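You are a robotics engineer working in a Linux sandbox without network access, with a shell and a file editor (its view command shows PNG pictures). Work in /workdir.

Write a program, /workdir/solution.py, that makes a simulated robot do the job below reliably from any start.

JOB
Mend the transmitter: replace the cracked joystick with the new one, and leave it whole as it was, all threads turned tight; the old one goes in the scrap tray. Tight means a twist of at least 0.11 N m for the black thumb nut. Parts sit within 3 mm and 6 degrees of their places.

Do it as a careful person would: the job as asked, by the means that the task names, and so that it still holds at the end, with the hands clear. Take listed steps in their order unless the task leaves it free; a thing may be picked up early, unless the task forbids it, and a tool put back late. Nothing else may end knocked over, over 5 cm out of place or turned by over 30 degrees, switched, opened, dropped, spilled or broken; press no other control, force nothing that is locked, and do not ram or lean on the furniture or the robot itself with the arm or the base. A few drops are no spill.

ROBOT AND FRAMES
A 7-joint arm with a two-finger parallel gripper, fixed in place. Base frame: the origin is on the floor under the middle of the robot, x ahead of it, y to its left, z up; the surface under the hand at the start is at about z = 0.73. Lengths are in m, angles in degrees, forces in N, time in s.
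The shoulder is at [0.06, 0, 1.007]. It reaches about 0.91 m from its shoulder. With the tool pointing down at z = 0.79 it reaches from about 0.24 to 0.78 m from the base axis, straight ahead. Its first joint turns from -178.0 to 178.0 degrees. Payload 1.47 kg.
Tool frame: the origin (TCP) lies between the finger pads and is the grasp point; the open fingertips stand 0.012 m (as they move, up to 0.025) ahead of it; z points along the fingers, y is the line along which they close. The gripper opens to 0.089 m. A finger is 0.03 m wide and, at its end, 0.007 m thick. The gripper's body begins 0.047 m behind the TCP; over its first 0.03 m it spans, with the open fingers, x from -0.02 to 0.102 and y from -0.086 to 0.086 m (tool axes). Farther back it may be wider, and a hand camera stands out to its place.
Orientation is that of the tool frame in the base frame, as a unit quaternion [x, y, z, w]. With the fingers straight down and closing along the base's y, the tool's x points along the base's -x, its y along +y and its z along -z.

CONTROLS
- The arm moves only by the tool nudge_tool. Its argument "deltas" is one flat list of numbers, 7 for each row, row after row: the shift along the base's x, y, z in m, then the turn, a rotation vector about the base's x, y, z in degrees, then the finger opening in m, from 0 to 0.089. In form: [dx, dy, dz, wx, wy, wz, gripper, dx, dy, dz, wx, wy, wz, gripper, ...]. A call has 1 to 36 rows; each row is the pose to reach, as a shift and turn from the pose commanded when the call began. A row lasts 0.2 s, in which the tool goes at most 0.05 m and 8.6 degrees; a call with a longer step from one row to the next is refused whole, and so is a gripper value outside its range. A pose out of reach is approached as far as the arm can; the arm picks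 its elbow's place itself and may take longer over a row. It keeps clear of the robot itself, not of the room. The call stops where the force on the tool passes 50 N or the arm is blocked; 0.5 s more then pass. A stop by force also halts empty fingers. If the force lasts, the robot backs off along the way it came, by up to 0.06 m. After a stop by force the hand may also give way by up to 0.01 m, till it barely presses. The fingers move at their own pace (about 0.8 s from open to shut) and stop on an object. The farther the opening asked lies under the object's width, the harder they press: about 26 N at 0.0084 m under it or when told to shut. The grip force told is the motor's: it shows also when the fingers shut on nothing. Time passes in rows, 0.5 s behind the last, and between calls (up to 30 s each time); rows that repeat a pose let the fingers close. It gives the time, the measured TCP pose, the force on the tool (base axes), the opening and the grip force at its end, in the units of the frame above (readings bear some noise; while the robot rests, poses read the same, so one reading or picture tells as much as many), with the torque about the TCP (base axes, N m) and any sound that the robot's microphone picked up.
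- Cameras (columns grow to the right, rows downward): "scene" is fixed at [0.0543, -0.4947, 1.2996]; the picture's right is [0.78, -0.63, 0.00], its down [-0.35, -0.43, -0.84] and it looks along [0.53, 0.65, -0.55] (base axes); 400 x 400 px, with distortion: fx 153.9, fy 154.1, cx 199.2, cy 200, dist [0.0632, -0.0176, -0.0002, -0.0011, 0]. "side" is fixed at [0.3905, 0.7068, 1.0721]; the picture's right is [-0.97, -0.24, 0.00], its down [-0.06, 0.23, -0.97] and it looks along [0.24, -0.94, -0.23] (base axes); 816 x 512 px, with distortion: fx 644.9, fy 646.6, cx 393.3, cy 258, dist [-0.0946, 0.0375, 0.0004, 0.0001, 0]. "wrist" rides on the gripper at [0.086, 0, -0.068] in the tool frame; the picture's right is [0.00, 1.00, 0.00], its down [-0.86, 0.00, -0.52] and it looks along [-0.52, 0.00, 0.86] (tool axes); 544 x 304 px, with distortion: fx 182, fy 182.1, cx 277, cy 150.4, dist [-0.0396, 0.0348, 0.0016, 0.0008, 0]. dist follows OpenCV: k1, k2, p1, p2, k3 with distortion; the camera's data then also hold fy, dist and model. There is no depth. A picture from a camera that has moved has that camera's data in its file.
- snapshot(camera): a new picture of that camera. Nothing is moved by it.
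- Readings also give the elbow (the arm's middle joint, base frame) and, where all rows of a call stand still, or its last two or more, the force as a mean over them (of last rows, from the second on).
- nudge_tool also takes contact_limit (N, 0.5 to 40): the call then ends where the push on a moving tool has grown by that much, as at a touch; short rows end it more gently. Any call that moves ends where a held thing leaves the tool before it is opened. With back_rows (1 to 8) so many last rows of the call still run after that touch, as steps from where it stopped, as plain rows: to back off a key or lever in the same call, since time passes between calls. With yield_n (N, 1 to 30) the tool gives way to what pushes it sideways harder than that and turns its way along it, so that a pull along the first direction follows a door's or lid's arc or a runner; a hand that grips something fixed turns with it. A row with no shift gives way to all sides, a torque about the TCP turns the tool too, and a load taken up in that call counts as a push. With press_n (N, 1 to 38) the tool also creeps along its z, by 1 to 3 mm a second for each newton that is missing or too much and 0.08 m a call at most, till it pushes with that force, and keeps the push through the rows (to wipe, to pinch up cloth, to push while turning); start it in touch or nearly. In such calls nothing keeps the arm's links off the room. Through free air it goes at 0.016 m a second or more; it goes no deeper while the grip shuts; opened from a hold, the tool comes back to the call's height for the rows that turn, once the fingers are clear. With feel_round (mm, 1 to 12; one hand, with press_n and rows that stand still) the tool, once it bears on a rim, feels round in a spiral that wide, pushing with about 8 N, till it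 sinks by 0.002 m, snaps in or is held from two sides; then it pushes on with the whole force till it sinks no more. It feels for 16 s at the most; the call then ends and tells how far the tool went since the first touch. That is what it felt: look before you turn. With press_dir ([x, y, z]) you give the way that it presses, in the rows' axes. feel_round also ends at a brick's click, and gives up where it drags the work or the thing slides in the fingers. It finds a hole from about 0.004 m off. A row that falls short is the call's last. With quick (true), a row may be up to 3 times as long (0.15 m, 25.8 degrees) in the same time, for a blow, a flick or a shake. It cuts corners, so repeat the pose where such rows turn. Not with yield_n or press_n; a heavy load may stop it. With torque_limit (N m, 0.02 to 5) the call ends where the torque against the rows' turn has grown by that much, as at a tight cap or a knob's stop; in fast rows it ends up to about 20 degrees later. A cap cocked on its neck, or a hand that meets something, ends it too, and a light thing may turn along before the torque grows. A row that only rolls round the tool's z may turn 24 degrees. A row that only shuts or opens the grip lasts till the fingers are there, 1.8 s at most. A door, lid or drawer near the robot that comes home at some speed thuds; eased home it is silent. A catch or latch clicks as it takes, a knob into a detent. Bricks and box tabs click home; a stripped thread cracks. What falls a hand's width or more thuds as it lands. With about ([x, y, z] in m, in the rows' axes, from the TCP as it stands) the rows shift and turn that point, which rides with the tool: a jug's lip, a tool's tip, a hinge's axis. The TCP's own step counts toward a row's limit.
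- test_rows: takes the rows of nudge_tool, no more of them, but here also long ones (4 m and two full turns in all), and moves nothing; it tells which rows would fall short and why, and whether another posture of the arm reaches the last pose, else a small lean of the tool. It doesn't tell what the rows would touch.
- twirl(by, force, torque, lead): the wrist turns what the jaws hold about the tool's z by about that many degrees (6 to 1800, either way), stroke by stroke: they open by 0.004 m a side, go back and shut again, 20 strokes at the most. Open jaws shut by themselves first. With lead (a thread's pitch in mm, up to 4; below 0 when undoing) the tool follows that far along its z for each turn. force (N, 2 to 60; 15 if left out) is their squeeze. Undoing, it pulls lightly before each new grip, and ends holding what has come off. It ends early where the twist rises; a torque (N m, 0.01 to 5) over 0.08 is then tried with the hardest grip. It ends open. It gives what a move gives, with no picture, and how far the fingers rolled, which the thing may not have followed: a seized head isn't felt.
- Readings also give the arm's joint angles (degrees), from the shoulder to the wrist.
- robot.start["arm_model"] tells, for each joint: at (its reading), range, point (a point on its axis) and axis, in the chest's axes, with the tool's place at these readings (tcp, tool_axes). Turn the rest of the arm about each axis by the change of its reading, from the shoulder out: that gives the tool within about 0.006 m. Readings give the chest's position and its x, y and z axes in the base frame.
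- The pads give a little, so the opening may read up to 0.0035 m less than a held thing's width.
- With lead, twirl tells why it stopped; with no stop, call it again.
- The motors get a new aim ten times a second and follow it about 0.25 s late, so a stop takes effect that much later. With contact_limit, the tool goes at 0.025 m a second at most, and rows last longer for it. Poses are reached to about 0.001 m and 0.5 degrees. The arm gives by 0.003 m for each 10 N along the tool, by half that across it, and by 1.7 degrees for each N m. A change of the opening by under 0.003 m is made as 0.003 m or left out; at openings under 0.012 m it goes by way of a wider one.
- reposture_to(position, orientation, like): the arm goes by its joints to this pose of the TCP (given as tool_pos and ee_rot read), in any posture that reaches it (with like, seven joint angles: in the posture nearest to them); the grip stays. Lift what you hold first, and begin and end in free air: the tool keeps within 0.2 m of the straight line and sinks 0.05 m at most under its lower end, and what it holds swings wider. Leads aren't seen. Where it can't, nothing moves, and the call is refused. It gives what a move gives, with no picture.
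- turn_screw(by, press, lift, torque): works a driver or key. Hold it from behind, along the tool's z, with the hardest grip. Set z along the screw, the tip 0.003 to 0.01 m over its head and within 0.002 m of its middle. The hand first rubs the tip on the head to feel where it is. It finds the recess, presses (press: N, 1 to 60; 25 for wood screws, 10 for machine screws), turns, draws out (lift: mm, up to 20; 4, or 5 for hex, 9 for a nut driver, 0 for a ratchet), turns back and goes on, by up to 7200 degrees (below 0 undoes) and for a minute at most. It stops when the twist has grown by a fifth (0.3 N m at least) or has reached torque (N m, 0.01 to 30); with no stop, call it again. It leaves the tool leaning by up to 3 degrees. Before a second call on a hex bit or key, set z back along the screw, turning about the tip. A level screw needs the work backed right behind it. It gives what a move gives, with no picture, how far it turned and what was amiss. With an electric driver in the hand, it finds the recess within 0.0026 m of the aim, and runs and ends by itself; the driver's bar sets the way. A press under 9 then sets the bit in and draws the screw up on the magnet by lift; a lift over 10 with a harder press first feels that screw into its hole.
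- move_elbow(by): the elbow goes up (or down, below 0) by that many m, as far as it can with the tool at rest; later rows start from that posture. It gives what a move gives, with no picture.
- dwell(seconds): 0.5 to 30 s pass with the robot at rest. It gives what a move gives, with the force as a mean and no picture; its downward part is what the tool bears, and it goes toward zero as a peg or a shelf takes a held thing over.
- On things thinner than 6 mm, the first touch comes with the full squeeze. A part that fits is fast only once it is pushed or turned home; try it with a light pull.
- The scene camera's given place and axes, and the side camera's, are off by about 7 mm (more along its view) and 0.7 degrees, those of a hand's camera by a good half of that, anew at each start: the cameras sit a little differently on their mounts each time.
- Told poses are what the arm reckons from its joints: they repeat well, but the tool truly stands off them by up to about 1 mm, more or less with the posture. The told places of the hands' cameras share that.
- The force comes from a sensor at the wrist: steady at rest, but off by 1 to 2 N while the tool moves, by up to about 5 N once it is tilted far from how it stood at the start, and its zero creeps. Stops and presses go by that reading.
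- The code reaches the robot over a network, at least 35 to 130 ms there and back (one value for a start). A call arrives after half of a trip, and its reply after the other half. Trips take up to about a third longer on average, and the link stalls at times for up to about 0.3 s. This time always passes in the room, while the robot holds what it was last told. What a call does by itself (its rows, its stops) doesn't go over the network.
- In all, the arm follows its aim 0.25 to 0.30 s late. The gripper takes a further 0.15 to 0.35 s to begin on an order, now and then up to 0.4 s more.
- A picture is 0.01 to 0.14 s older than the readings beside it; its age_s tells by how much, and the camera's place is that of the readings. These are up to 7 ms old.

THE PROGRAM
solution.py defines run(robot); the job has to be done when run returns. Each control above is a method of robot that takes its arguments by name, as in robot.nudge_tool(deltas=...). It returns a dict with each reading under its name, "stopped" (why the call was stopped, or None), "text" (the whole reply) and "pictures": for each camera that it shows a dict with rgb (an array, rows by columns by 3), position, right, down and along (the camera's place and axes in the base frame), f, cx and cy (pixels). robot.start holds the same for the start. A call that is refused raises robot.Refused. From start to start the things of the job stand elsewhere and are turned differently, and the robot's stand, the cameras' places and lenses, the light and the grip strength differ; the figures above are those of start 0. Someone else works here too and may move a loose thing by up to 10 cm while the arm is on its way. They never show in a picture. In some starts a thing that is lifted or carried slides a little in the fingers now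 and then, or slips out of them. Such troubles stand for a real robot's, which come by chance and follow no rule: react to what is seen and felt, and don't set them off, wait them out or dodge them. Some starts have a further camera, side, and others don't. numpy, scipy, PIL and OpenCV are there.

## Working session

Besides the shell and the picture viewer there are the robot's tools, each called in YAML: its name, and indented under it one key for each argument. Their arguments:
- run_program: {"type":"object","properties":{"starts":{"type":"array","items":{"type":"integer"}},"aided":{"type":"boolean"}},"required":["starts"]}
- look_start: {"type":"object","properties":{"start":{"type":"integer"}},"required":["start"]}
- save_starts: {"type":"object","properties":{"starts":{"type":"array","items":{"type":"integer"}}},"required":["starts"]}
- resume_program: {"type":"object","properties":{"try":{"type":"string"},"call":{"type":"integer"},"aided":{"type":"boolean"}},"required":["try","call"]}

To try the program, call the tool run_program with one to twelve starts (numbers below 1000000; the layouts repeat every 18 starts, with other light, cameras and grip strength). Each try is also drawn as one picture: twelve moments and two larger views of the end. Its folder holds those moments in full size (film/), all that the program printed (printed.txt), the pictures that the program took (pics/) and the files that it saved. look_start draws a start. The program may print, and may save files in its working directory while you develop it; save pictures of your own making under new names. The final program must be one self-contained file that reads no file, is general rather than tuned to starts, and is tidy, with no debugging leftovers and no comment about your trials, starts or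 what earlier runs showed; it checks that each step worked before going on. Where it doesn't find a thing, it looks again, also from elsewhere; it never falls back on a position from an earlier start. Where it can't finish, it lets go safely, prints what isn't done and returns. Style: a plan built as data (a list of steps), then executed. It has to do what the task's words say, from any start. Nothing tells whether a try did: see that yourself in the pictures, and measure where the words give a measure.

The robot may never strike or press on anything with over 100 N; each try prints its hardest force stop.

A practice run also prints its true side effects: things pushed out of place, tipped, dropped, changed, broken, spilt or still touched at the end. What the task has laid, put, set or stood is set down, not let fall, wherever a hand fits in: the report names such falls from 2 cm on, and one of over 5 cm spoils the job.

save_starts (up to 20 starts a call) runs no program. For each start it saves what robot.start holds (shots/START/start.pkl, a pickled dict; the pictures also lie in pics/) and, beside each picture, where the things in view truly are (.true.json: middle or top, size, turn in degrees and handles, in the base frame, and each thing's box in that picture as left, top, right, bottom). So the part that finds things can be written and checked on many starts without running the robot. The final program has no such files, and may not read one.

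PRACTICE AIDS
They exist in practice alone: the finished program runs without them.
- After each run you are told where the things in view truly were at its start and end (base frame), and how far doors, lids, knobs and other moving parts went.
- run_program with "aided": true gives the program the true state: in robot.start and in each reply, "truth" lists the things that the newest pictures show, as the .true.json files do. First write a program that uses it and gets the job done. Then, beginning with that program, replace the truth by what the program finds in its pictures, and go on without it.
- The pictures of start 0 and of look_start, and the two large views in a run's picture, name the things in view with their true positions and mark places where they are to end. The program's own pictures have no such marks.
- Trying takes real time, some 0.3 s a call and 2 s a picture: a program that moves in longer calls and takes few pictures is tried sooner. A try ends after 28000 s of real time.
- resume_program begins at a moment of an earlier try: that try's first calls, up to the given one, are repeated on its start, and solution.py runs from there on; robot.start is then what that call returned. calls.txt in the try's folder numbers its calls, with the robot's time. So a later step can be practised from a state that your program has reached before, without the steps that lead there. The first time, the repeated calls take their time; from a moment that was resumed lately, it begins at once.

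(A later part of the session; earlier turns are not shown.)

```bash
cd /workdir && ls runs/ && ls runs/014_start0 | head -20 && grep -n "STEP" runs/014_start0/log.txt && awk '/STEP screw the left/,0' runs/014_start0/log.txt | grep -v " snap " | cut -c1-230
```

```text
002_start0
003_start0
004_start0
005_start0
006_start0
007_start0
008_start0
009_start0
010_start0
011_start0
011_start1
011_start10
011_start11
011_start2
011_start3
011_start4
011_start5
011_start6
011_start7
011_start8
011_start9
012_start0
013_start0
014_start0
014_start2
014_start9
calls.txt
film
film.png
log.txt
p004.pkl
p006.pkl
p008.pkl
p010.pkl
p019.pkl
p021.pkl
p023.pkl
p025.pkl
p027.pkl
p029.pkl
p031.pkl
p047.pkl
p052.pkl
p054.pkl
p070.pkl
p075.pkl
1:== STEP find the transmitter call 0
6:== STEP map the table call 4
13:== STEP feel the table's height call 10
22:== STEP calibrate the camera and tell the cracked joystick call 16
37:== STEP find the new joystick and the tray call 29
40:== STEP take the left nut off call 29
69:== STEP take the right nut off call 52
98:== STEP take the face plate off call 75
120:== STEP put the cracked joystick in the tray call 90
142:== STEP fit the new joystick call 105
175:== STEP put the face plate back call 125
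208:== STEP screw the left nut on call 145
247:== STEP screw the right nut on call 171
286:== STEP tighten the left nut call 197
351:== STEP tighten the left nut call 258
416:== STEP tighten the left nut call 319
481:== STEP tighten the left nut call 380
546:== STEP tighten the left nut call 441
574:== STEP tighten the right nut call 466
639:== STEP tighten the right nut call 527
704:== STEP tighten the right nut call 588
769:== STEP tighten the right nut call 649
832:== STEP take the hand away call 709
== STEP screw the left nut on call 145
    best_grasp (0, 0, np.float64(0.025234897896415396))
146 nudge  t584 (469.1 51.0 865.4 y0.1 t0.1) g 0.0308 F [0.3, 0.2, -0.2] Tz 0.02 j [32, -2, -24, 138, -2, 44, 8]   
    spot ('left nut', True, '(469.5 50.0 730.3 y-0.1 t0.0)', ([0.89, 0.87], 2))
148 nudge {'contact_limit': 4.0} t589 (469.9 49.9 777.8 y0.1 t0.0) g 0.0308 F [0.5, -0.1, 0.1] Tz 0.01 j [30, 11, -22, 141, 8, 29, 1]   
    spot ('left nut', True, '(469.3 50.1 730.3 y-0.1 t0.0)', ([1.0], 1))
150 nudge {'contact_limit': 4.0} t591 (469.6 50.1 757.8 y0.1 t0.0) g 0.0308 F [0.1, 0.3, -0.2] Tz 0.02 j [29, 14, -20, 141, 11, 26, -1]   
    spot ('left nut', True, '(469.3 50.1 730.3 y-0.1 t0.0)', ([0.89], 1))
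152 nudge  t593 (469.5 50.1 757.8 y0.1 t0.0) g 0.0167 F [-0.1, 0.3, -0.1] Tz 0.02 j [29, 14, -20, 141, 11, 26, -1]   
    check_grip ('left nut', '(-0.3 -0.0 0.0 | 0.0 0.0 0.0)', '(469.2 49.9 730.3 y0.1 t0.1)', ([1.0], 1))
154 nudge  t595 (469.5 50.7 865.6 y0.1 t0.0) g 0.0167 F [-0.2, -0.1, 0.1] Tz 0.02 j [30, -2, -23, 138, -1, 45, 8]   
155 nudge  t596 (621.9 64.6 864.9 y31.5 t0.1) g 0.0167 F [0.3, 0.2, -0.1] Tz 0.02 j [25, 26, -21, 102, 11, 54, -32]   
    check_grip ('left nut', '(-0.3 -0.0 -0.0 | 0.0 0.0 0.0)', '(621.8 64.4 837.4 y31.5 t0.1)', ([0.96], 1))
    track (True, '(621.4 -10.3 770.4 y-0.1 t0.0)', ([0.9], 1))
157 nudge {'contact_limit': 4.0} t599 (621.5 65.2 827.9 y31.5 t0.2) g 0.0167 F [0.0, 0.0, -0.2] Tz 0.03 j [24, 29, -20, 104, 12, 50, -33]   
    check_grip ('left nut', '(-0.4 0.0 -0.0 | 0.0 0.0 0.0)', '(621.1 64.8 800.4 y31.5 t0.2)', ([0.86], 1))
    track (True, '(621.5 -9.9 770.7 y0.0 t0.0)', ([0.73], 1))
159 nudge  t600 (621.7 65.1 826.0 y31.5 t0.2) g 0.0167 F [0.2, 0.4, 0.0] Tz 0.03 j [24, 29, -20, 104, 12, 49, -33]   
160 nudge {'contact_limit': 3.0} t603 (622.1 65.1 815.4 y31.5 t0.1) g 0.0167 F [0.4, 0.4, 0.2] Tz 0.03 j [24, 30, -20, 104, 13, 48, -33]  STOP stopped in row 13: the force on the tool changed by as much as was asked; the commanded
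    lower -0.8
161 twirl {'by': 900, 'force': 15, 'lead': 0.8, 'torque': 0.15} t655 (621.7 64.7 813.6 y-148.8 t0.6) g 0.026 F [0.4, -0.1, 0.4] Tz 0.01 j [35, 33, -33, 104, 24, 50, 140] 900.0  
162 nudge  t660 (621.5 65.6 813.8 y8.4 t0.3) g 0.026 F [0.4, 0.1, 0.6] Tz 0.02 j [10, 29, -4, 105, 2, 47, -3]   
163 nudge  t661 (620.8 65.4 814.4 y31.6 t0.1) g 0.026 F [0.4, 0.1, 0.2] Tz 0.02 j [6, 29, 1, 105, -1, 47, -24]   
164 twirl {'by': 900, 'force': 15, 'lead': 0.8, 'torque': 0.15} t714 (622.1 65.7 812.7 y-148.9 t0.6) g 0.026 F [0.4, -0.1, 0.1] Tz 0.01 j [31, 32, -28, 104, 20, 48, 143] 900.0  
165 nudge  t718 (621.8 64.6 812.5 y8.0 t0.3) g 0.026 F [0.6, 0.5, 0.1] Tz 0.02 j [6, 29, 1, 105, -1, 46, -1]   
166 nudge  t720 (621.5 65.1 812.4 y31.6 t0.2) g 0.026 F [0.0, 0.2, -0.3] Tz 0.02 j [2, 29, 5, 104, -4, 47, -22]   
167 twirl {'by': 900, 'force': 15, 'lead': 0.8, 'torque': 0.15} t748 (621.6 65.3 811.9 y-128.9 t0.3) g 0.026 F [0.1, 0.4, 0.2] Tz 0.03 j [27, 31, -23, 104, 16, 48, 125] 351.0 STOP the twist at the wrist rose to the torque asked fo
168 nudge  t752 (621.1 65.4 812.0 y24.4 t0.0) g 0.026 F [0.6, 0.0, 0.0] Tz 0.02 j [2, 29, 5, 105, -3, 47, -16]   
169 nudge  t754 (621.9 64.6 812.1 y31.6 t0.0) g 0.026 F [0.3, 0.2, -0.2] Tz 0.02 j [1, 29, 6, 104, -4, 47, -22]   
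170 nudge  t755 (622.0 65.2 865.1 y31.6 t0.0) g 0.026 F [0.4, 0.3, -0.1] Tz 0.02 j [1, 24, 6, 102, -3, 54, -23]   
    track (True, '(621.3 -10.1 770.6 y-0.2 t0.0)', ([0.95], 1))
    height_of_nut ('-1.2', ([0.9, 0.9, 0.9], 3))
== STEP screw the right nut on call 171
    best_grasp (0, 0, np.float64(0.02478422383807556))
172 nudge  t757 (468.4 -70.2 864.6 y0.3 t0.1) g 0.0308 F [0.1, 0.3, 0.0] Tz 0.02 j [-8, -2, -2, 137, 0, 44, -10]   
    spot ('right nut', True, '(468.9 -70.2 730.3 y0.5 t0.0)', ([0.89], 1))
174 nudge {'contact_limit': 4.0} t762 (469.3 -70.3 778.7 y0.3 t0.1) g 0.0308 F [-0.1, 0.2, -0.1] Tz 0.03 j [-8, 10, -2, 140, 1, 29, -10]   
    spot ('right nut', True, '(468.7 -70.2 730.3 y0.5 t0.0)', ([1.0], 1))
176 nudge {'contact_limit': 4.0} t764 (469.0 -69.7 757.6 y0.3 t0.1) g 0.0308 F [0.5, 0.1, 0.1] Tz 0.03 j [-8, 14, -2, 141, 1, 26, -11]   
    spot ('right nut', True, '(468.5 -70.0 730.3 y0.5 t0.0)', ([0.83], 1))
178 nudge  t766 (469.0 -69.7 757.5 y0.3 t0.1) g 0.0167 F [0.5, 0.1, 0.1] Tz 0.03 j [-8, 14, -2, 141, 1, 26, -11]   
    check_grip ('right nut', '(-0.8 -0.0 0.0 | 0.0 0.0 0.0)', '(468.2 -69.8 730.1 y0.4 t0.1)', ([1.0], 1))
180 nudge  t768 (468.5 -70.5 865.4 y0.3 t0.1) g 0.0167 F [0.3, 0.2, -0.2] Tz 0.02 j [-7, -2, -2, 137, 0, 45, -10]   
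181 nudge  t770 (621.6 -85.0 865.4 y16.4 t0.3) g 0.0167 F [0.1, 0.0, 0.1] Tz 0.02 j [-8, 24, -1, 102, 0, 54, -25]   
    check_grip ('right nut', '(-0.8 -0.1 -0.0 | 0.0 0.0 0.0)', '(620.9 -85.2 837.8 y16.4 t0.2)', ([1.0], 1))
    track (True, '(621.3 -10.2 770.2 y-0.2 t0.0)', ([0.94], 1))
183 nudge {'contact_limit': 4.0} t772 (621.7 -85.0 827.5 y16.3 t0.3) g 0.0167 F [0.4, 0.2, 0.1] Tz 0.03 j [-8, 28, -1, 103, 1, 49, -25]   
    check_grip ('right nut', '(-0.8 -0.1 -0.0 | 0.0 -0.0 0.0)', '(621.2 -85.2 799.8 y16.4 t0.2)', ([1.0], 1))
    track (True, '(621.2 -10.1 770.0 y-0.2 t0.0)', ([0.82], 1))
185 nudge  t774 (621.8 -84.8 825.5 y16.3 t0.3) g 0.0167 F [0.5, 0.3, -0.1] Tz 0.02 j [-8, 28, -1, 104, 1, 48, -25]   
186 nudge {'contact_limit': 3.0} t777 (622.0 -85.0 815.2 y16.3 t0.3) g 0.0167 F [0.4, 0.2, 0.5] Tz 0.02 j [-8, 29, -1, 104, 1, 47, -25]  STOP stopped in row 15: the force on the tool changed by as much as was asked; the commanded 
    lower -0.3
187 twirl {'by': 900, 'force': 15, 'lead': 0.8, 'torque': 0.15} t829 (622.0 -85.3 813.2 y-163.3 t0.5) g 0.026 F [-0.2, 0.2, -0.2] Tz 0.02 j [19, 33, -32, 103, 23, 50, 140] 900.0  
188 nudge  t834 (621.4 -85.3 812.9 y-7.0 t0.1) g 0.026 F [-0.4, 0.3, 0.0] Tz 0.02 j [-6, 29, -3, 104, 2, 47, -3]   
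189 nudge  t835 (620.7 -85.2 813.0 y16.4 t0.4) g 0.026 F [-0.1, 0.3, -0.1] Tz 0.02 j [-10, 29, 1, 104, 0, 46, -25]   
190 twirl {'by': 900, 'force': 15, 'lead': 0.8, 'torque': 0.15} t887 (621.4 -85.2 811.5 y-164.0 t0.7) g 0.026 F [-0.1, 0.1, 0.0] Tz 0.03 j [19, 33, -31, 104, 23, 49, 140] 900.0  
191 nudge  t892 (620.9 -85.0 811.7 y-7.2 t0.2) g 0.026 F [-0.1, 0.2, -0.2] Tz 0.02 j [-6, 29, -3, 104, 2, 47, -3]   
192 nudge  t893 (620.9 -84.7 812.0 y16.4 t0.3) g 0.026 F [-0.5, 0.0, 0.0] Tz 0.02 j [-10, 29, 2, 104, -1, 46, -25]   
193 twirl {'by': 900, 'force': 15, 'lead': 0.8, 'torque': 0.15} t921 (621.3 -85.0 811.5 y-143.3 t0.0) g 0.026 F [0.0, -0.9, 0.5] Tz 0.03 j [16, 33, -28, 103, 20, 49, 122] 351.0 STOP the twist at the wrist rose to the torque asked 
194 nudge  t926 (621.1 -84.7 811.2 y16.0 t0.3) g 0.026 F [-0.3, 0.1, 0.2] Tz 0.02 j [-10, 29, 1, 104, -1, 46, -24]   
195 nudge  t926 (621.2 -84.5 811.3 y16.4 t0.3) g 0.026 F [0.0, -0.2, 0.0] Tz 0.03 j [-10, 30, 2, 104, -1, 47, -24]   
196 nudge  t928 (620.9 -85.0 865.1 y16.4 t0.3) g 0.026 F [0.1, 0.3, -0.2] Tz 0.02 j [-10, 25, 2, 102, -1, 54, -25]   
    track (True, '(621.5 -10.2 770.1 y-0.6 t0.0)', ([0.93], 1))
    height_of_nut ('-1.3', ([0.87, 0.87, 0.1], 3))
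== STEP tighten the left nut call 197
198 nudge  t930 (622.1 65.4 865.4 y31.5 t0.1) g 0.0289 F [0.1, 0.3, -0.4] Tz 0.02 j [0, 24, 8, 102, -4, 54, -22]   
    track (True, '(621.5 -10.2 770.4 y-0.8 t0.0)', ([0.94], 1))
200 nudge  t931 (622.3 64.4 847.9 y31.4 t0.1) g 0.0289 F [0.0, -0.1, 0.0] Tz 0.03 j [0, 26, 8, 103, -4, 52, -22]   
201 nudge {'contact_limit': 4.0} t934 (622.7 64.9 811.4 y31.4 t0.1) g 0.0289 F [0.2, 0.1, -0.2] Tz 0.03 j [0, 29, 7, 104, -5, 47, -22]   
202 twirl {'by': 150, 'force': 30, 'torque': 0.19} t949 (623.2 65.0 811.4 y-8.1 t0.2) g 0.0279 F [-0.1, 0.2, -0.1] Tz 0.02 j [7, 29, 0, 104, 0, 46, 15] 57.0 STOP the twist at the wrist rose to the torque asked for 
203 nudge  t950 (622.7 64.2 811.7 y31.8 t0.2) g 0.0279 F [-0.5, 0.3, 0.2] Tz 0.02 j [0, 29, 7, 104, -5, 47, -22]   
204 dwell {'seconds': 0.5} t952 (622.7 64.3 811.6 y31.7 t0.2) g 0.0279 F [-0.5, 0.2, 0.2] Tz 0.02 j [0, 29, 7, 104, -5, 47, -22]   
205 dwell {'seconds': 0.5} t952 (622.7 64.4 811.6 y31.7 t0.2) g 0.0279 F [-0.5, 0.3, 0.2] Tz 0.02 j [0, 29, 7, 104, -5, 47, -22]   
206 dwell {'seconds': 0.5} t954 (622.7 64.3 811.6 y31.7 t0.2) g 0.0279 F [-0.5, 0.2, 0.2] Tz 0.02 j [0, 29, 7, 104, -5, 47, -22]   
207 nudge  t955 (622.5 65.0 811.6 y31.8 t0.2) g 0.0173 F [-2.0, 1.1, 1.1] Tz 0.06 j [0, 29, 7, 104, -5, 47, -22]   
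208 nudge  t956 (622.4 64.9 811.6 y29.0 t0.2) g 0.0177 F [-1.0, 0.4, 0.0] Tz 0.12 j [0, 29, 7, 104, -4, 47, -20]   
209 dwell {'seconds': 0.5} t957 (622.5 64.9 811.6 y28.9 t0.1) g 0.0177 F [-0.6, -0.1, -0.1] Tz 0.1 j [0, 29, 7, 104, -4, 47, -20]   
210 dwell {'seconds': 0.5} t958 (622.4 64.9 811.6 y28.9 t0.1) g 0.0177 F [-1.2, 0.0, 0.0] Tz 0.05 j [1, 29, 7, 104, -4, 47, -19]   
211 dwell {'seconds': 0.5} t959 (622.4 64.9 811.6 y28.9 t0.1) g 0.0177 F [-0.8, -0.2, -0.1] Tz 0.1 j [1, 29, 7, 104, -4, 47, -19]   
212 nudge  t960 (622.5 65.0 811.6 y26.1 t0.1) g 0.0177 F [0.3, 0.6, -0.3] Tz 0.14 j [1, 29, 6, 104, -4, 46, -17]   
213 dwell {'seconds': 0.5} t962 (622.5 65.0 811.6 y26.0 t0.1) g 0.0177 F [-0.1, 0.8, -0.3] Tz 0.11 j [1, 29, 6, 104, -4, 47, -17]   
214 dwell {'seconds': 0.5} t962 (622.5 65.0 811.6 y26.0 t0.2) g 0.0177 F [0.2, 0.5, -0.4] Tz 0.11 j [1, 29, 6, 104, -4, 47, -17]   
215 dwell {'seconds': 0.5} t964 (622.5 65.0 811.6 y26.0 t0.2) g 0.0177 F [0.0, 0.6, -0.4] Tz 0.08 j [1, 29, 6, 104, -4, 47, -17]   
216 nudge  t965 (622.5 65.0 811.6 y23.0 t0.2) g 0.0177 F [0.2, 0.7, 0.1] Tz 0.17 j [2, 29, 6, 104, -4, 46, -14]   
217 dwell {'seconds': 0.5} t966 (622.5 65.0 811.5 y22.8 t0.1) g 0.0177 F [0.2, 0.5, 0.0] Tz 0.12 j [2, 29, 6, 104, -4, 46, -14]   
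218 dwell {'seconds': 0.5} t967 (622.5 65.0 811.6 y22.8 t0.2) g 0.0177 F [-0.4, 0.8, 0.2] Tz 0.12 j [2, 29, 6, 104, -4, 46, -14]   
219 dwell {'seconds': 0.5} t968 (622.5 65.0 811.5 y22.8 t0.1) g 0.0177 F [0.0, 0.5, 0.1] Tz 0.07 j [2, 29, 6, 104, -4, 46, -14]   
220 nudge  t969 (622.6 65.0 811.5 y20.0 t0.1) g 0.0181 F [0.1, 0.4, 0.2] Tz 0.09 j [2, 29, 5, 104, -3, 46, -11]   
221 dwell {'seconds': 0.5} t970 (622.6 65.0 811.5 y19.9 t0.2) g 0.0181 F [0.3, 0.5, -0.1] Tz 0.1 j [2, 29, 5, 104, -3, 46, -11]   
222 dwell {'seconds': 0.5} t971 (622.6 65.0 811.5 y19.9 t0.2) g 0.0181 F [0.4, 0.5, -0.1] Tz 0.12 j [2, 29, 5, 104, -3, 46, -11]   
223 dwell {'seconds': 0.5} t972 (622.6 65.0 811.5 y19.9 t0.2) g 0.0181 F [0.3, 0.9, 0.0] Tz 0.09 j [2, 29, 5, 104, -3, 46, -11]   
224 nudge  t973 (622.5 65.0 811.5 y17.0 t0.2) g 0.0181 F [-0.1, -0.1, -0.1] Tz 0.07 j [2, 29, 5, 104, -3, 46, -8]   
225 dwell {'seconds': 0.5} t974 (622.5 65.0 811.5 y16.9 t0.2) g 0.0181 F [-0.1, -0.1, -0.2] Tz 0.04 j [2, 29, 5, 104, -3, 46, -8]   
226 dwell {'seconds': 0.5} t975 (622.5 65.1 811.5 y16.9 t0.1) g 0.0181 F [-0.3, -0.3, -0.2] Tz 0.01 j [3, 29, 4, 104, -3, 46, -8]   
227 dwell {'seconds': 0.5} t976 (622.5 65.0 811.5 y16.9 t0.1) g 0.0181 F [-0.3, 0.1, -0.2] Tz 0.07 j [2, 29, 4, 104, -3, 46, -8]   
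228 nudge  t977 (622.6 65.1 811.5 y14.0 t0.1) g 0.0181 F [-0.3, -0.1, 0.0] Tz 0.12 j [3, 29, 4, 104, -3, 46, -6]   
229 dwell {'seconds': 0.5} t978 (622.6 65.1 811.5 y13.9 t0.2) g 0.0181 F [-0.5, -0.1, 0.1] Tz 0.07 j [3, 29, 4, 104, -3, 46, -6]   
230 dwell {'seconds': 0.5} t979 (622.6 65.0 811.5 y13.9 t0.2) g 0.0181 F [0.0, 0.3, 0.0] Tz 0.08 j [3, 29, 4, 104, -2, 46, -6]   
231 dwell {'seconds': 0.5} t980 (622.6 65.1 811.5 y13.9 t0.2) g 0.0181 F [-0.1, -0.2, 0.1] Tz 0.02 j [3, 29, 4, 104, -3, 46, -6]   
232 nudge  t981 (622.7 65.1 811.4 y10.9 t0.2) g 0.0181 F [-0.3, -0.4, 0.1] Tz 0.08 j [4, 29, 4, 104, -2, 46, -3]   
233 dwell {'seconds': 0.5} t982 (622.7 65.1 811.4 y10.9 t0.2) g 0.0181 F [0.0, 0.2, 0.1] Tz 0.03 j [4, 29, 4, 104, -2, 46, -3]   
234 dwell {'seconds': 0.5} t983 (622.7 65.1 811.4 y10.8 t0.2) g 0.0181 F [-0.1, 0.0, 0.1] Tz -0.02 j [3, 29, 4, 104, -2, 46, -3]   
235 dwell {'seconds': 0.5} t984 (622.7 65.1 811.4 y10.8 t0.2) g 0.0181 F [0.1, 0.2, 0.1] Tz 0.02 j [4, 29, 4, 104, -2, 46, -3]   
236 nudge  t985 (622.7 65.1 811.4 y7.7 t0.2) g 0.0181 F [-0.3, -0.1, 0.6] Tz 0.09 j [4, 29, 3, 104, -2, 46, 0]   
237 dwell {'seconds': 0.5} t986 (622.7 65.1 811.4 y7.6 t0.2) g 0.0181 F [-0.6, -0.2, 0.4] Tz -0.02 j [4, 29, 3, 104, -2, 46, 0]   
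238 dwell {'seconds': 0.5} t987 (622.6 65.1 811.4 y7.6 t0.2) g 0.0181 F [-0.2, 0.3, 0.4] Tz 0.05 j [4, 29, 3, 104, -2, 46, 0]   
239 dwell {'seconds': 0.5} t988 (622.6 65.1 811.4 y7.6 t0.1) g 0.0181 F [-0.4, 0.3, 0.3] Tz 0.05 j [4, 29, 3, 104, -2, 46, 0]   
240 nudge  t990 (622.6 65.1 811.4 y4.9 t0.2) g 0.0177 F [-0.3, 1.0, 0.1] Tz 0.06 j [4, 29, 2, 104, -2, 46, 3]   
241 dwell {'seconds': 0.5} t990 (622.6 65.1 811.4 y4.9 t0.2) g 0.0177 F [-0.4, 0.5, 0.4] Tz -0.01 j [4, 29, 2, 104, -2, 46, 3]   
242 dwell {'seconds': 0.5} t992 (622.6 65.1 811.4 y4.9 t0.1) g 0.0177 F [-0.1, 0.4, 0.1] Tz -0.04 j [4, 29, 2, 104, -2, 46, 3]   
243 dwell {'seconds': 0.5} t993 (622.6 65.1 811.4 y4.9 t0.1) g 0.0177 F [-0.2, 0.3, 0.1] Tz -0.04 j [4, 29, 2, 104, -2, 46, 3]   
244 nudge  t994 (622.6 65.1 811.3 y1.7 t0.1) g 0.0177 F [-0.8, 0.2, 0.3] Tz -0.02 j [5, 29, 2, 104, -1, 46, 6]   
245 dwell {'seconds': 0.5} t995 (622.6 65.1 811.3 y1.7 t0.1) g 0.0177 F [-0.4, 0.3, 0.4] Tz -0.04 j [5, 29, 2, 104, -1, 46, 6]   
246 dwell {'seconds': 0.5} t996 (622.6 65.1 811.3 y1.7 t0.1) g 0.0177 F [-0.4, 0.6, 0.3] Tz 0.01 j [5, 29, 2, 104, -1, 46, 6]   
247 dwell {'seconds': 0.5} t997 (622.6 65.1 811.3 y1.7 t0.1) g 0.0177 F [-0.3, 0.7, 0.3] Tz -0.03 j [5, 29, 2, 104, -1, 46, 6]   
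248 nudge  t998 (622.5 65.1 811.3 y-1.3 t0.1) g 0.0173 F [-0.2, 0.2, 0.0] Tz -0.01 j [6, 29, 1, 104, -1, 46, 8]   
< truncated lines 186-554 >
... [-7, 29, -2, 104, 1, 46, -26]   
598 nudge  t1500 (620.1 -85.1 810.0 y16.6 t0.2) g 0.0173 F [0.6, 0.0, -0.2] Tz 0.07 j [-7, 29, -2, 104, 1, 46, -26]   
599 nudge  t1501 (620.2 -85.1 810.0 y13.6 t0.2) g 0.0173 F [1.2, 1.2, -0.1] Tz 0.21 j [-6, 29, -3, 104, 2, 46, -23]   
600 dwell {'seconds': 0.5} t1502 (620.1 -85.1 810.0 y13.6 t0.2) g 0.0173 F [0.6, 0.8, -0.3] Tz 0.1 j [-6, 29, -3, 104, 2, 46, -23]   
601 dwell {'seconds': 0.5} t1503 (620.1 -85.1 810.0 y13.6 t0.2) g 0.0173 F [0.6, 0.6, -0.2] Tz 0.11 j [-6, 29, -3, 104, 2, 46, -23]   
602 dwell {'seconds': 0.5} t1504 (620.1 -85.1 810.0 y13.6 t0.2) g 0.0173 F [0.6, 0.3, -0.2] Tz 0.02 j [-6, 29, -3, 104, 2, 46, -23]   
603 nudge  t1505 (620.2 -85.1 810.0 y10.6 t0.1) g 0.0177 F [0.2, 0.4, -0.7] Tz 0.13 j [-6, 29, -3, 104, 2, 46, -20]   
604 dwell {'seconds': 0.5} t1506 (620.2 -85.0 810.0 y10.4 t0.2) g 0.0177 F [-0.3, 0.8, -0.5] Tz 0.12 j [-6, 29, -3, 104, 2, 46, -20]   
605 dwell {'seconds': 0.5} t1507 (620.2 -85.1 810.0 y10.4 t0.1) g 0.0177 F [-0.8, 0.5, -0.2] Tz 0.12 j [-6, 29, -3, 104, 2, 46, -20]   
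606 dwell {'seconds': 0.5} t1508 (620.2 -85.1 810.0 y10.4 t0.1) g 0.0177 F [-0.1, 0.9, -0.6] Tz 0.12 j [-6, 29, -3, 104, 2, 46, -20]   
607 nudge  t1509 (620.3 -85.0 810.0 y7.7 t0.1) g 0.0177 F [-0.2, 0.3, 0.1] Tz 0.11 j [-5, 29, -4, 104, 2, 46, -18]   
608 dwell {'seconds': 0.5} t1510 (620.3 -85.0 810.0 y7.6 t0.1) g 0.0177 F [0.4, 0.8, -0.4] Tz 0.1 j [-5, 29, -4, 104, 2, 46, -18]   
609 dwell {'seconds': 0.5} t1511 (620.3 -85.0 810.0 y7.6 t0.2) g 0.0177 F [0.1, 0.8, -0.3] Tz 0.06 j [-5, 29, -4, 104, 2, 46, -18]   
610 dwell {'seconds': 0.5} t1512 (620.3 -85.0 810.0 y7.6 t0.2) g 0.0177 F [0.9, 0.5, -0.4] Tz 0.07 j [-5, 29, -4, 104, 2, 46, -18]   
611 nudge  t1513 (620.2 -85.0 809.9 y4.8 t0.1) g 0.0177 F [-0.2, 0.3, -0.4] Tz 0.06 j [-5, 29, -4, 104, 3, 46, -15]   
612 dwell {'seconds': 0.5} t1514 (620.2 -85.0 809.9 y4.7 t0.1) g 0.0177 F [0.0, 0.3, -0.5] Tz 0.04 j [-5, 29, -4, 104, 3, 46, -15]   
613 dwell {'seconds': 0.5} t1515 (620.2 -85.0 809.9 y4.7 t0.1) g 0.0177 F [-0.8, 0.8, -0.4] Tz 0.07 j [-5, 29, -4, 104, 3, 46, -15]   
614 dwell {'seconds': 0.5} t1516 (620.2 -85.0 809.9 y4.7 t0.2) g 0.0177 F [-0.5, 0.8, -0.4] Tz 0.13 j [-5, 29, -4, 104, 3, 46, -15]   
615 nudge  t1517 (620.2 -85.0 809.9 y1.7 t0.1) g 0.0181 F [-0.2, 0.4, -0.2] Tz 0.06 j [-4, 29, -5, 104, 3, 46, -12]   
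616 dwell {'seconds': 0.5} t1518 (620.2 -84.9 809.9 y1.6 t0.1) g 0.0181 F [-0.3, 0.8, 0.1] Tz 0.13 j [-4, 29, -5, 104, 3, 46, -12]   
617 dwell {'seconds': 0.5} t1519 (620.2 -84.9 809.9 y1.6 t0.1) g 0.0181 F [0.0, 0.1, -0.2] Tz 0.02 j [-4, 29, -5, 104, 3, 46, -12]   
618 dwell {'seconds': 0.5} t1520 (620.2 -84.9 809.9 y1.6 t0.2) g 0.0181 F [-0.2, 0.3, -0.1] Tz -0.01 j [-4, 29, -5, 104, 3, 46, -12]   
619 nudge  t1521 (620.3 -84.9 809.9 y-1.3 t0.1) g 0.0181 F [-0.2, 0.3, -0.3] Tz 0.12 j [-4, 29, -5, 104, 3, 46, -10]   
620 dwell {'seconds': 0.5} t1522 (620.3 -84.9 809.9 y-1.4 t0.1) g 0.0181 F [-0.4, 0.3, -0.1] Tz 0.0 j [-4, 29, -5, 104, 3, 46, -10]   
621 dwell {'seconds': 0.5} t1524 (620.3 -84.9 809.9 y-1.4 t0.2) g 0.0181 F [-0.2, 0.1, -0.3] Tz -0.03 j [-4, 29, -5, 104, 3, 46, -9]   
622 dwell {'seconds': 0.5} t1524 (620.3 -84.9 809.8 y-1.4 t0.1) g 0.0181 F [0.0, 0.2, -0.2] Tz -0.01 j [-4, 29, -5, 104, 3, 46, -9]   
623 nudge  t1526 (620.3 -84.9 809.8 y-4.6 t0.1) g 0.0181 F [0.2, -0.1, 0.0] Tz 0.08 j [-3, 29, -6, 104, 4, 46, -6]   
624 dwell {'seconds': 0.5} t1527 (620.3 -84.9 809.8 y-4.7 t0.1) g 0.0181 F [0.3, -0.2, -0.2] Tz 0.01 j [-3, 29, -6, 104, 4, 46, -6]   
625 dwell {'seconds': 0.5} t1528 (620.3 -84.9 809.8 y-4.7 t0.1) g 0.0181 F [0.1, 0.0, -0.2] Tz -0.04 j [-3, 29, -6, 104, 4, 46, -6]   
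626 dwell {'seconds': 0.5} t1529 (620.3 -84.9 809.8 y-4.7 t0.1) g 0.0181 F [0.4, 0.3, -0.2] Tz 0.07 j [-3, 30, -6, 104, 4, 46, -6]   
627 nudge  t1530 (620.3 -84.8 809.8 y-7.5 t0.1) g 0.0181 F [0.2, 0.2, -0.2] Tz 0.06 j [-3, 30, -6, 104, 4, 46, -4]   
628 dwell {'seconds': 0.5} t1531 (620.3 -84.9 809.8 y-7.6 t0.1) g 0.0181 F [-0.1, 0.0, -0.4] Tz -0.05 j [-3, 30, -6, 104, 4, 46, -4]   
629 dwell {'seconds': 0.5} t1532 (620.3 -84.9 809.8 y-7.6 t0.1) g 0.0181 F [-0.1, -0.1, -0.3] Tz -0.07 j [-3, 30, -6, 104, 4, 46, -4]   
630 dwell {'seconds': 0.5} t1533 (620.3 -84.8 809.8 y-7.6 t0.1) g 0.0181 F [0.2, 0.2, -0.3] Tz -0.02 j [-3, 30, -6, 104, 4, 46, -4]   
631 nudge  t1534 (620.3 -84.8 809.8 y-10.4 t0.0) g 0.0181 F [-0.2, 0.1, -0.2] Tz 0.01 j [-2, 30, -7, 104, 5, 46, -1]   
632 dwell {'seconds': 0.5} t1535 (620.3 -84.8 809.7 y-10.6 t0.1) g 0.0181 F [-0.4, 0.4, -0.3] Tz 0.0 j [-2, 30, -7, 104, 5, 46, -1]   
633 dwell {'seconds': 0.5} t1536 (620.3 -84.8 809.7 y-10.6 t0.0) g 0.0181 F [0.0, 0.3, -0.3] Tz -0.06 j [-2, 30, -7, 104, 5, 46, -1]   
634 dwell {'seconds': 0.5} t1537 (620.3 -84.8 809.7 y-10.6 t0.1) g 0.0181 F [-0.2, 0.7, -0.2] Tz -0.02 j [-2, 30, -7, 104, 5, 46, -1]   
635 nudge  t1538 (620.4 -84.8 809.7 y-13.4 t0.2) g 0.0177 F [-0.5, 0.1, -0.6] Tz 0.01 j [-2, 30, -8, 104, 5, 46, 2]   
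636 dwell {'seconds': 0.5} t1539 (620.4 -84.8 809.7 y-13.4 t0.2) g 0.0177 F [-1.0, 0.4, 0.1] Tz 0.0 j [-2, 30, -8, 104, 5, 46, 2]   
637 dwell {'seconds': 0.5} t1540 (620.4 -84.8 809.7 y-13.6 t0.1) g 0.0177 F [-0.1, 0.4, -0.6] Tz -0.05 j [-2, 30, -8, 104, 5, 46, 2]   
638 dwell {'seconds': 0.5} t1541 (620.4 -84.8 809.7 y-13.6 t0.1) g 0.0177 F [-0.5, 0.6, -0.6] Tz -0.01 j [-2, 30, -8, 104, 5, 46, 2]   
639 nudge  t1542 (620.4 -84.7 809.7 y-16.6 t0.2) g 0.0177 F [-0.2, 0.7, 0.1] Tz 0.0 j [-2, 30, -8, 104, 5, 46, 4]   
640 dwell {'seconds': 0.5} t1543 (620.4 -84.8 809.7 y-16.6 t0.1) g 0.0177 F [-0.6, 0.6, 0.3] Tz -0.08 j [-2, 30, -8, 104, 5, 46, 4]   
641 dwell {'seconds': 0.5} t1544 (620.4 -84.8 809.7 y-16.6 t0.1) g 0.0177 F [-0.2, 0.9, 0.1] Tz -0.05 j [-2, 30, -8, 104, 5, 46, 4]   
642 dwell {'seconds': 0.5} t1545 (620.4 -84.8 809.7 y-16.6 t0.1) g 0.0177 F [0.2, 0.5, 0.1] Tz -0.04 j [-2, 30, -8, 104, 5, 46, 4]   
643 nudge  t1546 (620.4 -84.7 809.6 y-19.6 t0.0) g 0.0173 F [-0.1, 0.2, -0.2] Tz -0.02 j [-1, 30, -8, 104, 6, 46, 7]   
644 dwell {'seconds': 0.5} t1547 (620.4 -84.7 809.6 y-19.7 t0.1) g 0.0173 F [0.0, 0.3, -0.3] Tz -0.11 j [-1, 30, -8, 104, 6, 46, 7]   
645 dwell {'seconds': 0.5} t1548 (620.4 -84.7 809.6 y-19.7 t0.1) g 0.0173 F [-0.1, 0.6, -0.1] Tz -0.03 j [-1, 30, -8, 104, 6, 46, 7]   
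646 dwell {'seconds': 0.5} t1549 (620.4 -84.7 809.6 y-19.7 t0.0) g 0.0173 F [0.0, 0.7, -0.1] Tz -0.04 j [-1, 30, -8, 104, 6, 46, 7]   
647 nudge  t1551 (620.4 -85.0 809.6 y-19.7 t0.1) g 0.0293 F [-0.2, -0.8, -0.2] Tz 0.01 j [-1, 30, -9, 104, 6, 46, 7]   
648 nudge  t1552 (620.4 -85.0 865.7 y-19.7 t0.1) g 0.0293 F [-0.1, 0.6, -0.2] Tz -0.01 j [-1, 25, -9, 102, 5, 54, 8]   
PRINT the right nut holds against 0.12 N m
PRINT trouble: the right nut is not tight
649 nudge  t1554 (620.4 -84.9 865.7 y-19.7 t0.1) g 0.0372 F [-0.2, 0.6, -0.1] Tz -0.01 j [-1, 25, -9, 102, 5, 54, 8]   
== STEP tighten the right nut call 649
650 nudge  t1556 (620.9 -85.0 865.8 y16.4 t0.2) g 0.0293 F [0.1, 0.3, -0.1] Tz 0.0 j [-6, 24, -3, 102, 2, 54, -26]   
    track (True, '(621.5 -10.1 770.1 y-0.7 t0.0)', ([0.93], 1))
652 nudge  t1557 (620.7 -85.2 848.6 y16.4 t0.2) g 0.0293 F [-0.1, 0.4, 0.0] Tz 0.0 j [-6, 26, -3, 103, 2, 51, -26]   
653 nudge {'contact_limit': 4.0} t1560 (620.8 -85.3 811.0 y16.4 t0.2) g 0.0293 F [-0.3, 0.3, 0.1] Tz 0.0 j [-6, 29, -3, 104, 2, 46, -26]   
654 twirl {'by': 150, 'force': 30, 'torque': 0.19} t1569 (620.7 -85.7 810.8 y-133.8 t0.3) g 0.0268 F [-0.3, 0.2, -0.3] Tz 0.0 j [16, 33, -28, 104, 20, 48, 112] 150.0  
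655 nudge  t1574 (620.7 -84.9 811.2 y16.8 t0.3) g 0.0268 F [0.0, 0.5, -0.1] Tz 0.0 j [-8, 29, -1, 104, 0, 46, -26]   
656 dwell {'seconds': 0.5} t1575 (620.7 -85.1 811.0 y16.7 t0.3) g 0.0268 F [-0.1, 0.5, -0.1] Tz 0.0 j [-8, 29, -1, 104, 0, 46, -26]   
657 dwell {'seconds': 0.5} t1576 (620.7 -85.1 811.0 y16.7 t0.3) g 0.0268 F [0.0, 0.5, -0.1] Tz -0.01 j [-8, 29, -1, 104, 0, 46, -26]   
658 dwell {'seconds': 0.5} t1577 (620.7 -85.1 811.0 y16.7 t0.3) g 0.0268 F [-0.1, 0.6, -0.2] Tz 0.0 j [-8, 29, -1, 104, 0, 46, -26]   
659 nudge  t1579 (620.7 -84.9 811.0 y16.8 t0.3) g 0.0167 F [0.7, 0.8, -0.3] Tz 0.03 j [-8, 29, -1, 104, 0, 46, -26]   
660 nudge  t1580 (620.6 -84.9 811.0 y13.9 t0.3) g 0.0173 F [-0.4, 0.3, -0.3] Tz 0.15 j [-8, 29, -1, 104, 1, 46, -23]   
661 dwell {'seconds': 0.5} t1581 (620.6 -84.9 811.0 y13.9 t0.3) g 0.0173 F [-0.2, 0.3, -0.2] Tz 0.08 j [-8, 29, -1, 104, 1, 46, -23]   
662 dwell {'seconds': 0.5} t1582 (620.6 -84.9 811.0 y13.8 t0.3) g 0.0173 F [0.1, 0.4, -0.3] Tz 0.17 j [-8, 29, -1, 104, 1, 46, -23]   
663 dwell {'seconds': 0.5} t1583 (620.6 -84.9 811.0 y13.8 t0.3) g 0.0173 F [-0.2, 0.4, -0.2] Tz 0.13 j [-8, 29, -1, 104, 1, 46, -23]   
664 nudge  t1584 (620.8 -84.8 811.0 y11.1 t0.3) g 0.0173 F [-0.1, 0.1, -0.2] Tz 0.24 j [-7, 29, -2, 104, 1, 46, -20]   
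665 dwell {'seconds': 0.5} t1585 (620.8 -84.8 811.0 y10.9 t0.3) g 0.0173 F [0.3, 0.0, -0.1] Tz 0.08 j [-7, 29, -2, 104, 1, 46, -20]   
666 dwell {'seconds': 0.5} t1586 (620.8 -84.8 811.0 y10.9 t0.3) g 0.0173 F [0.9, 0.1, -0.2] Tz 0.14 j [-7, 29, -2, 104, 1, 46, -20]   
667 dwell {'seconds': 0.5} t1587 (620.8 -84.8 811.0 y10.9 t0.3) g 0.0173 F [0.4, 0.1, -0.2] Tz 0.04 j [-7, 29, -2, 104, 1, 46, -20]   
668 nudge  t1588 (620.7 -84.8 811.0 y8.1 t0.3) g 0.0177 F [0.1, 0.8, -0.1] Tz 0.2 j [-7, 29, -2, 104, 1, 46, -18]   
669 dwell {'seconds': 0.5} t1589 (620.7 -84.8 811.0 y7.9 t0.3) g 0.0177 F [0.3, 0.7, -0.3] Tz 0.14 j [-7, 29, -2, 104, 1, 46, -17]   
670 dwell {'seconds': 0.5} t1590 (620.7 -84.8 810.9 y7.8 t0.3) g 0.0177 F [0.3, 0.7, -0.3] Tz 0.11 j [-7, 29, -2, 104, 1, 46, -17]   
671 dwell {'seconds': 0.5} t1591 (620.7 -84.8 810.9 y7.8 t0.3) g 0.0177 F [0.2, 1.2, -0.3] Tz 0.13 j [-7, 29, -2, 104, 1, 46, -17]   
672 nudge  t1592 (620.7 -84.8 810.9 y4.8 t0.3) g 0.0177 F [-0.3, 0.9, -0.5] Tz 0.15 j [-6, 29, -3, 104, 2, 46, -14]   
673 dwell {'seconds': 0.5} t1593 (620.7 -84.8 810.9 y4.7 t0.3) g 0.0177 F [-0.2, 0.6, -0.4] Tz 0.06 j [-6, 29, -3, 104, 2, 46, -14]   
674 dwell {'seconds': 0.5} t1594 (620.7 -84.8 810.9 y4.7 t0.3) g 0.0177 F [-0.3, 0.6, -0.4] Tz 0.07 j [-6, 29, -3, 104, 2, 46, -14]   
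675 dwell {'seconds': 0.5} t1596 (620.7 -84.8 810.9 y4.7 t0.3) g 0.0177 F [-0.1, 0.7, -0.5] Tz 0.08 j [-6, 29, -3, 104, 2, 46, -14]   
676 nudge  t1596 (620.8 -84.8 810.9 y1.8 t0.3) g 0.0177 F [0.7, 0.1, -0.3] Tz 0.15 j [-6, 29, -3, 104, 2, 46, -12]   
677 dwell {'seconds': 0.5} t1598 (620.8 -84.8 810.9 y1.6 t0.3) g 0.0177 F [0.4, 0.5, -0.2] Tz 0.07 j [-6, 29, -3, 104, 2, 46, -12]   
678 dwell {'seconds': 0.5} t1599 (620.8 -84.8 810.9 y1.6 t0.3) g 0.0177 F [0.6, 0.1, -0.4] Tz 0.08 j [-6, 29, -3, 104, 2, 46, -12]   
679 dwell {'seconds': 0.5} t1600 (620.8 -84.8 810.9 y1.6 t0.3) g 0.0177 F [1.0, 0.2, -0.4] Tz 0.03 j [-6, 29, -3, 104, 2, 46, -12]   
680 nudge  t1601 (620.8 -84.8 810.9 y-1.1 t0.2) g 0.0181 F [0.6, 0.0, 0.1] Tz 0.16 j [-5, 29, -4, 104, 2, 46, -9]   
681 dwell {'seconds': 0.5} t1602 (620.8 -84.8 810.8 y-1.1 t0.2) g 0.0181 F [0.4, 0.0, 0.0] Tz 0.0 j [-5, 29, -4, 104, 2, 46, -9]   
682 dwell {'seconds': 0.5} t1603 (620.8 -84.8 810.8 y-1.3 t0.3) g 0.0181 F [0.5, 0.1, 0.0] Tz 0.03 j [-5, 29, -4, 104, 2, 46, -9]   
683 dwell {'seconds': 0.5} t1604 (620.8 -84.8 810.8 y-1.3 t0.3) g 0.0181 F [0.8, 0.3, 0.0] Tz 0.05 j [-5, 29, -4, 104, 2, 46, -9]   
684 nudge  t1605 (620.8 -84.8 810.8 y-4.1 t0.3) g 0.0181 F [-0.3, 1.0, 0.3] Tz 0.1 j [-5, 29, -4, 104, 3, 46, -6]   
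685 dwell {'seconds': 0.5} t1606 (620.8 -84.8 810.8 y-4.2 t0.3) g 0.0181 F [-0.1, 0.8, -0.2] Tz 0.06 j [-5, 29, -4, 104, 3, 46, -6]   
686 dwell {'seconds': 0.5} t1607 (620.8 -84.8 810.8 y-4.2 t0.3) g 0.0181 F [-0.1, 0.6, -0.1] Tz -0.03 j [-5, 29, -4, 104, 3, 46, -6]   
687 dwell {'seconds': 0.5} t1608 (620.8 -84.8 810.8 y-4.2 t0.3) g 0.0181 F [-0.1, 1.2, -0.2] Tz 0.06 j [-5, 29, -4, 104, 3, 46, -6]   
688 nudge  t1609 (620.8 -84.8 810.8 y-7.1 t0.3) g 0.0181 F [0.1, 0.6, -0.2] Tz 0.1 j [-4, 29, -5, 104, 3, 46, -4]   
689 dwell {'seconds': 0.5} t1610 (620.8 -84.8 810.8 y-7.2 t0.3) g 0.0181 F [0.2, 0.5, -0.2] Tz 0.04 j [-4, 29, -5, 104, 3, 46, -4]   
690 dwell {'seconds': 0.5} t1611 (620.8 -84.8 810.8 y-7.3 t0.3) g 0.0181 F [-0.1, 0.7, -0.2] Tz 0.02 j [-4, 29, -5, 104, 3, 46, -4]   
691 dwell {'seconds': 0.5} t1612 (620.8 -84.8 810.8 y-7.3 t0.3) g 0.0181 F [0.4, 0.3, -0.2] Tz -0.04 j [-4, 29, -5, 104, 3, 46, -4]   
692 nudge  t1613 (620.8 -84.8 810.8 y-10.4 t0.2) g 0.0181 F [0.4, -0.1, -0.4] Tz 0.02 j [-4, 29, -6, 104, 4, 46, -1]   
693 dwell {'seconds': 0.5} t1614 (620.8 -84.8 810.7 y-10.6 t0.2) g 0.0181 F [0.3, 0.2, -0.4] Tz -0.03 j [-4, 29, -6, 104, 4, 46, -1]   
694 dwell {'seconds': 0.5} t1615 (620.8 -84.8 810.7 y-10.6 t0.2) g 0.0181 F [0.3, 0.4, -0.4] Tz -0.01 j [-4, 29, -6, 104, 4, 46, 0]   
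695 dwell {'seconds': 0.5} t1616 (620.8 -84.8 810.7 y-10.6 t0.2) g 0.0181 F [0.2, 0.4, -0.4] Tz -0.02 j [-4, 29, -6, 104, 4, 46, 0]   
696 nudge  t1617 (620.9 -84.8 810.7 y-13.3 t0.2) g 0.0181 F [0.3, 0.2, -0.1] Tz -0.02 j [-3, 29, -6, 104, 4, 46, 2]   
697 dwell {'seconds': 0.5} t1618 (620.8 -84.8 810.7 y-13.4 t0.3) g 0.0181 F [0.4, 0.6, -0.1] Tz 0.03 j [-3, 29, -6, 104, 4, 46, 2]   
698 dwell {'seconds': 0.5} t1619 (620.8 -84.8 810.7 y-13.4 t0.2) g 0.0181 F [0.4, 0.5, -0.2] Tz -0.1 j [-3, 29, -6, 104, 4, 46, 2]   
699 dwell {'seconds': 0.5} t1620 (620.8 -84.8 810.7 y-13.4 t0.2) g 0.0181 F [0.4, 0.7, -0.2] Tz -0.02 j [-3, 29, -6, 104, 4, 46, 2]   
700 nudge  t1621 (620.8 -84.8 810.7 y-16.1 t0.2) g 0.0177 F [0.3, 0.6, -0.4] Tz -0.01 j [-3, 29, -6, 104, 4, 46, 5]   
701 dwell {'seconds': 0.5} t1622 (620.8 -84.8 810.6 y-16.2 t0.2) g 0.0177 F [0.1, 0.5, -0.4] Tz -0.09 j [-3, 29, -6, 104, 4, 46, 5]   
702 dwell {'seconds': 0.5} t1623 (620.9 -84.8 810.6 y-16.3 t0.2) g 0.0177 F [0.0, 0.4, -0.4] Tz -0.07 j [-3, 29, -6, 104, 4, 46, 5]   
703 dwell {'seconds': 0.5} t1624 (620.9 -84.8 810.6 y-16.2 t0.2) g 0.0177 F [-0.2, 0.9, -0.3] Tz -0.07 j [-3, 29, -6, 104, 4, 46, 5]   
704 nudge  t1626 (620.9 -84.8 810.6 y-19.2 t0.2) g 0.0177 F [0.6, 0.4, -0.5] Tz 0.01 j [-2, 29, -7, 104, 5, 46, 8]   
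705 dwell {'seconds': 0.5} t1626 (621.0 -84.8 810.8 y-19.3 t0.2) g 0.0177 F [-0.2, 0.6, -0.2] Tz -0.05 j [-2, 29, -7, 104, 5, 46, 8]   
706 dwell {'seconds': 0.5} t1628 (621.0 -84.8 810.8 y-19.3 t0.2) g 0.0177 F [0.5, 0.4, -0.6] Tz -0.13 j [-2, 29, -7, 104, 5, 46, 8]   
707 dwell {'seconds': 0.5} t1629 (621.0 -84.8 810.8 y-19.3 t0.2) g 0.0177 F [0.5, 0.5, -0.5] Tz -0.07 j [-2, 29, -7, 104, 5, 46, 8]   
708 nudge  t1630 (621.0 -84.9 810.8 y-19.3 t0.2) g 0.0296 F [0.4, 0.4, -0.5] Tz 0.0 j [-2, 29, -7, 104, 5, 46, 8]   
709 nudge  t1632 (621.2 -85.1 865.7 y-19.3 t0.2) g 0.0296 F [-0.1, 0.6, -0.3] Tz 0.0 j [-2, 24, -8, 102, 4, 54, 8]   
PRINT the right nut holds against 0.13 N m
== STEP take the hand away call 709
710 nudge  t1634 (619.4 -10.6 1050.7 y-1.4 t19.9) g 0.0887 F [-0.3, 0.3, -0.4] Tz -0.03 j [3, 1, -4, 109, 0, 50, 0]   
PRINT done: the transmitter is mended
cpu 4.225724457999999
```

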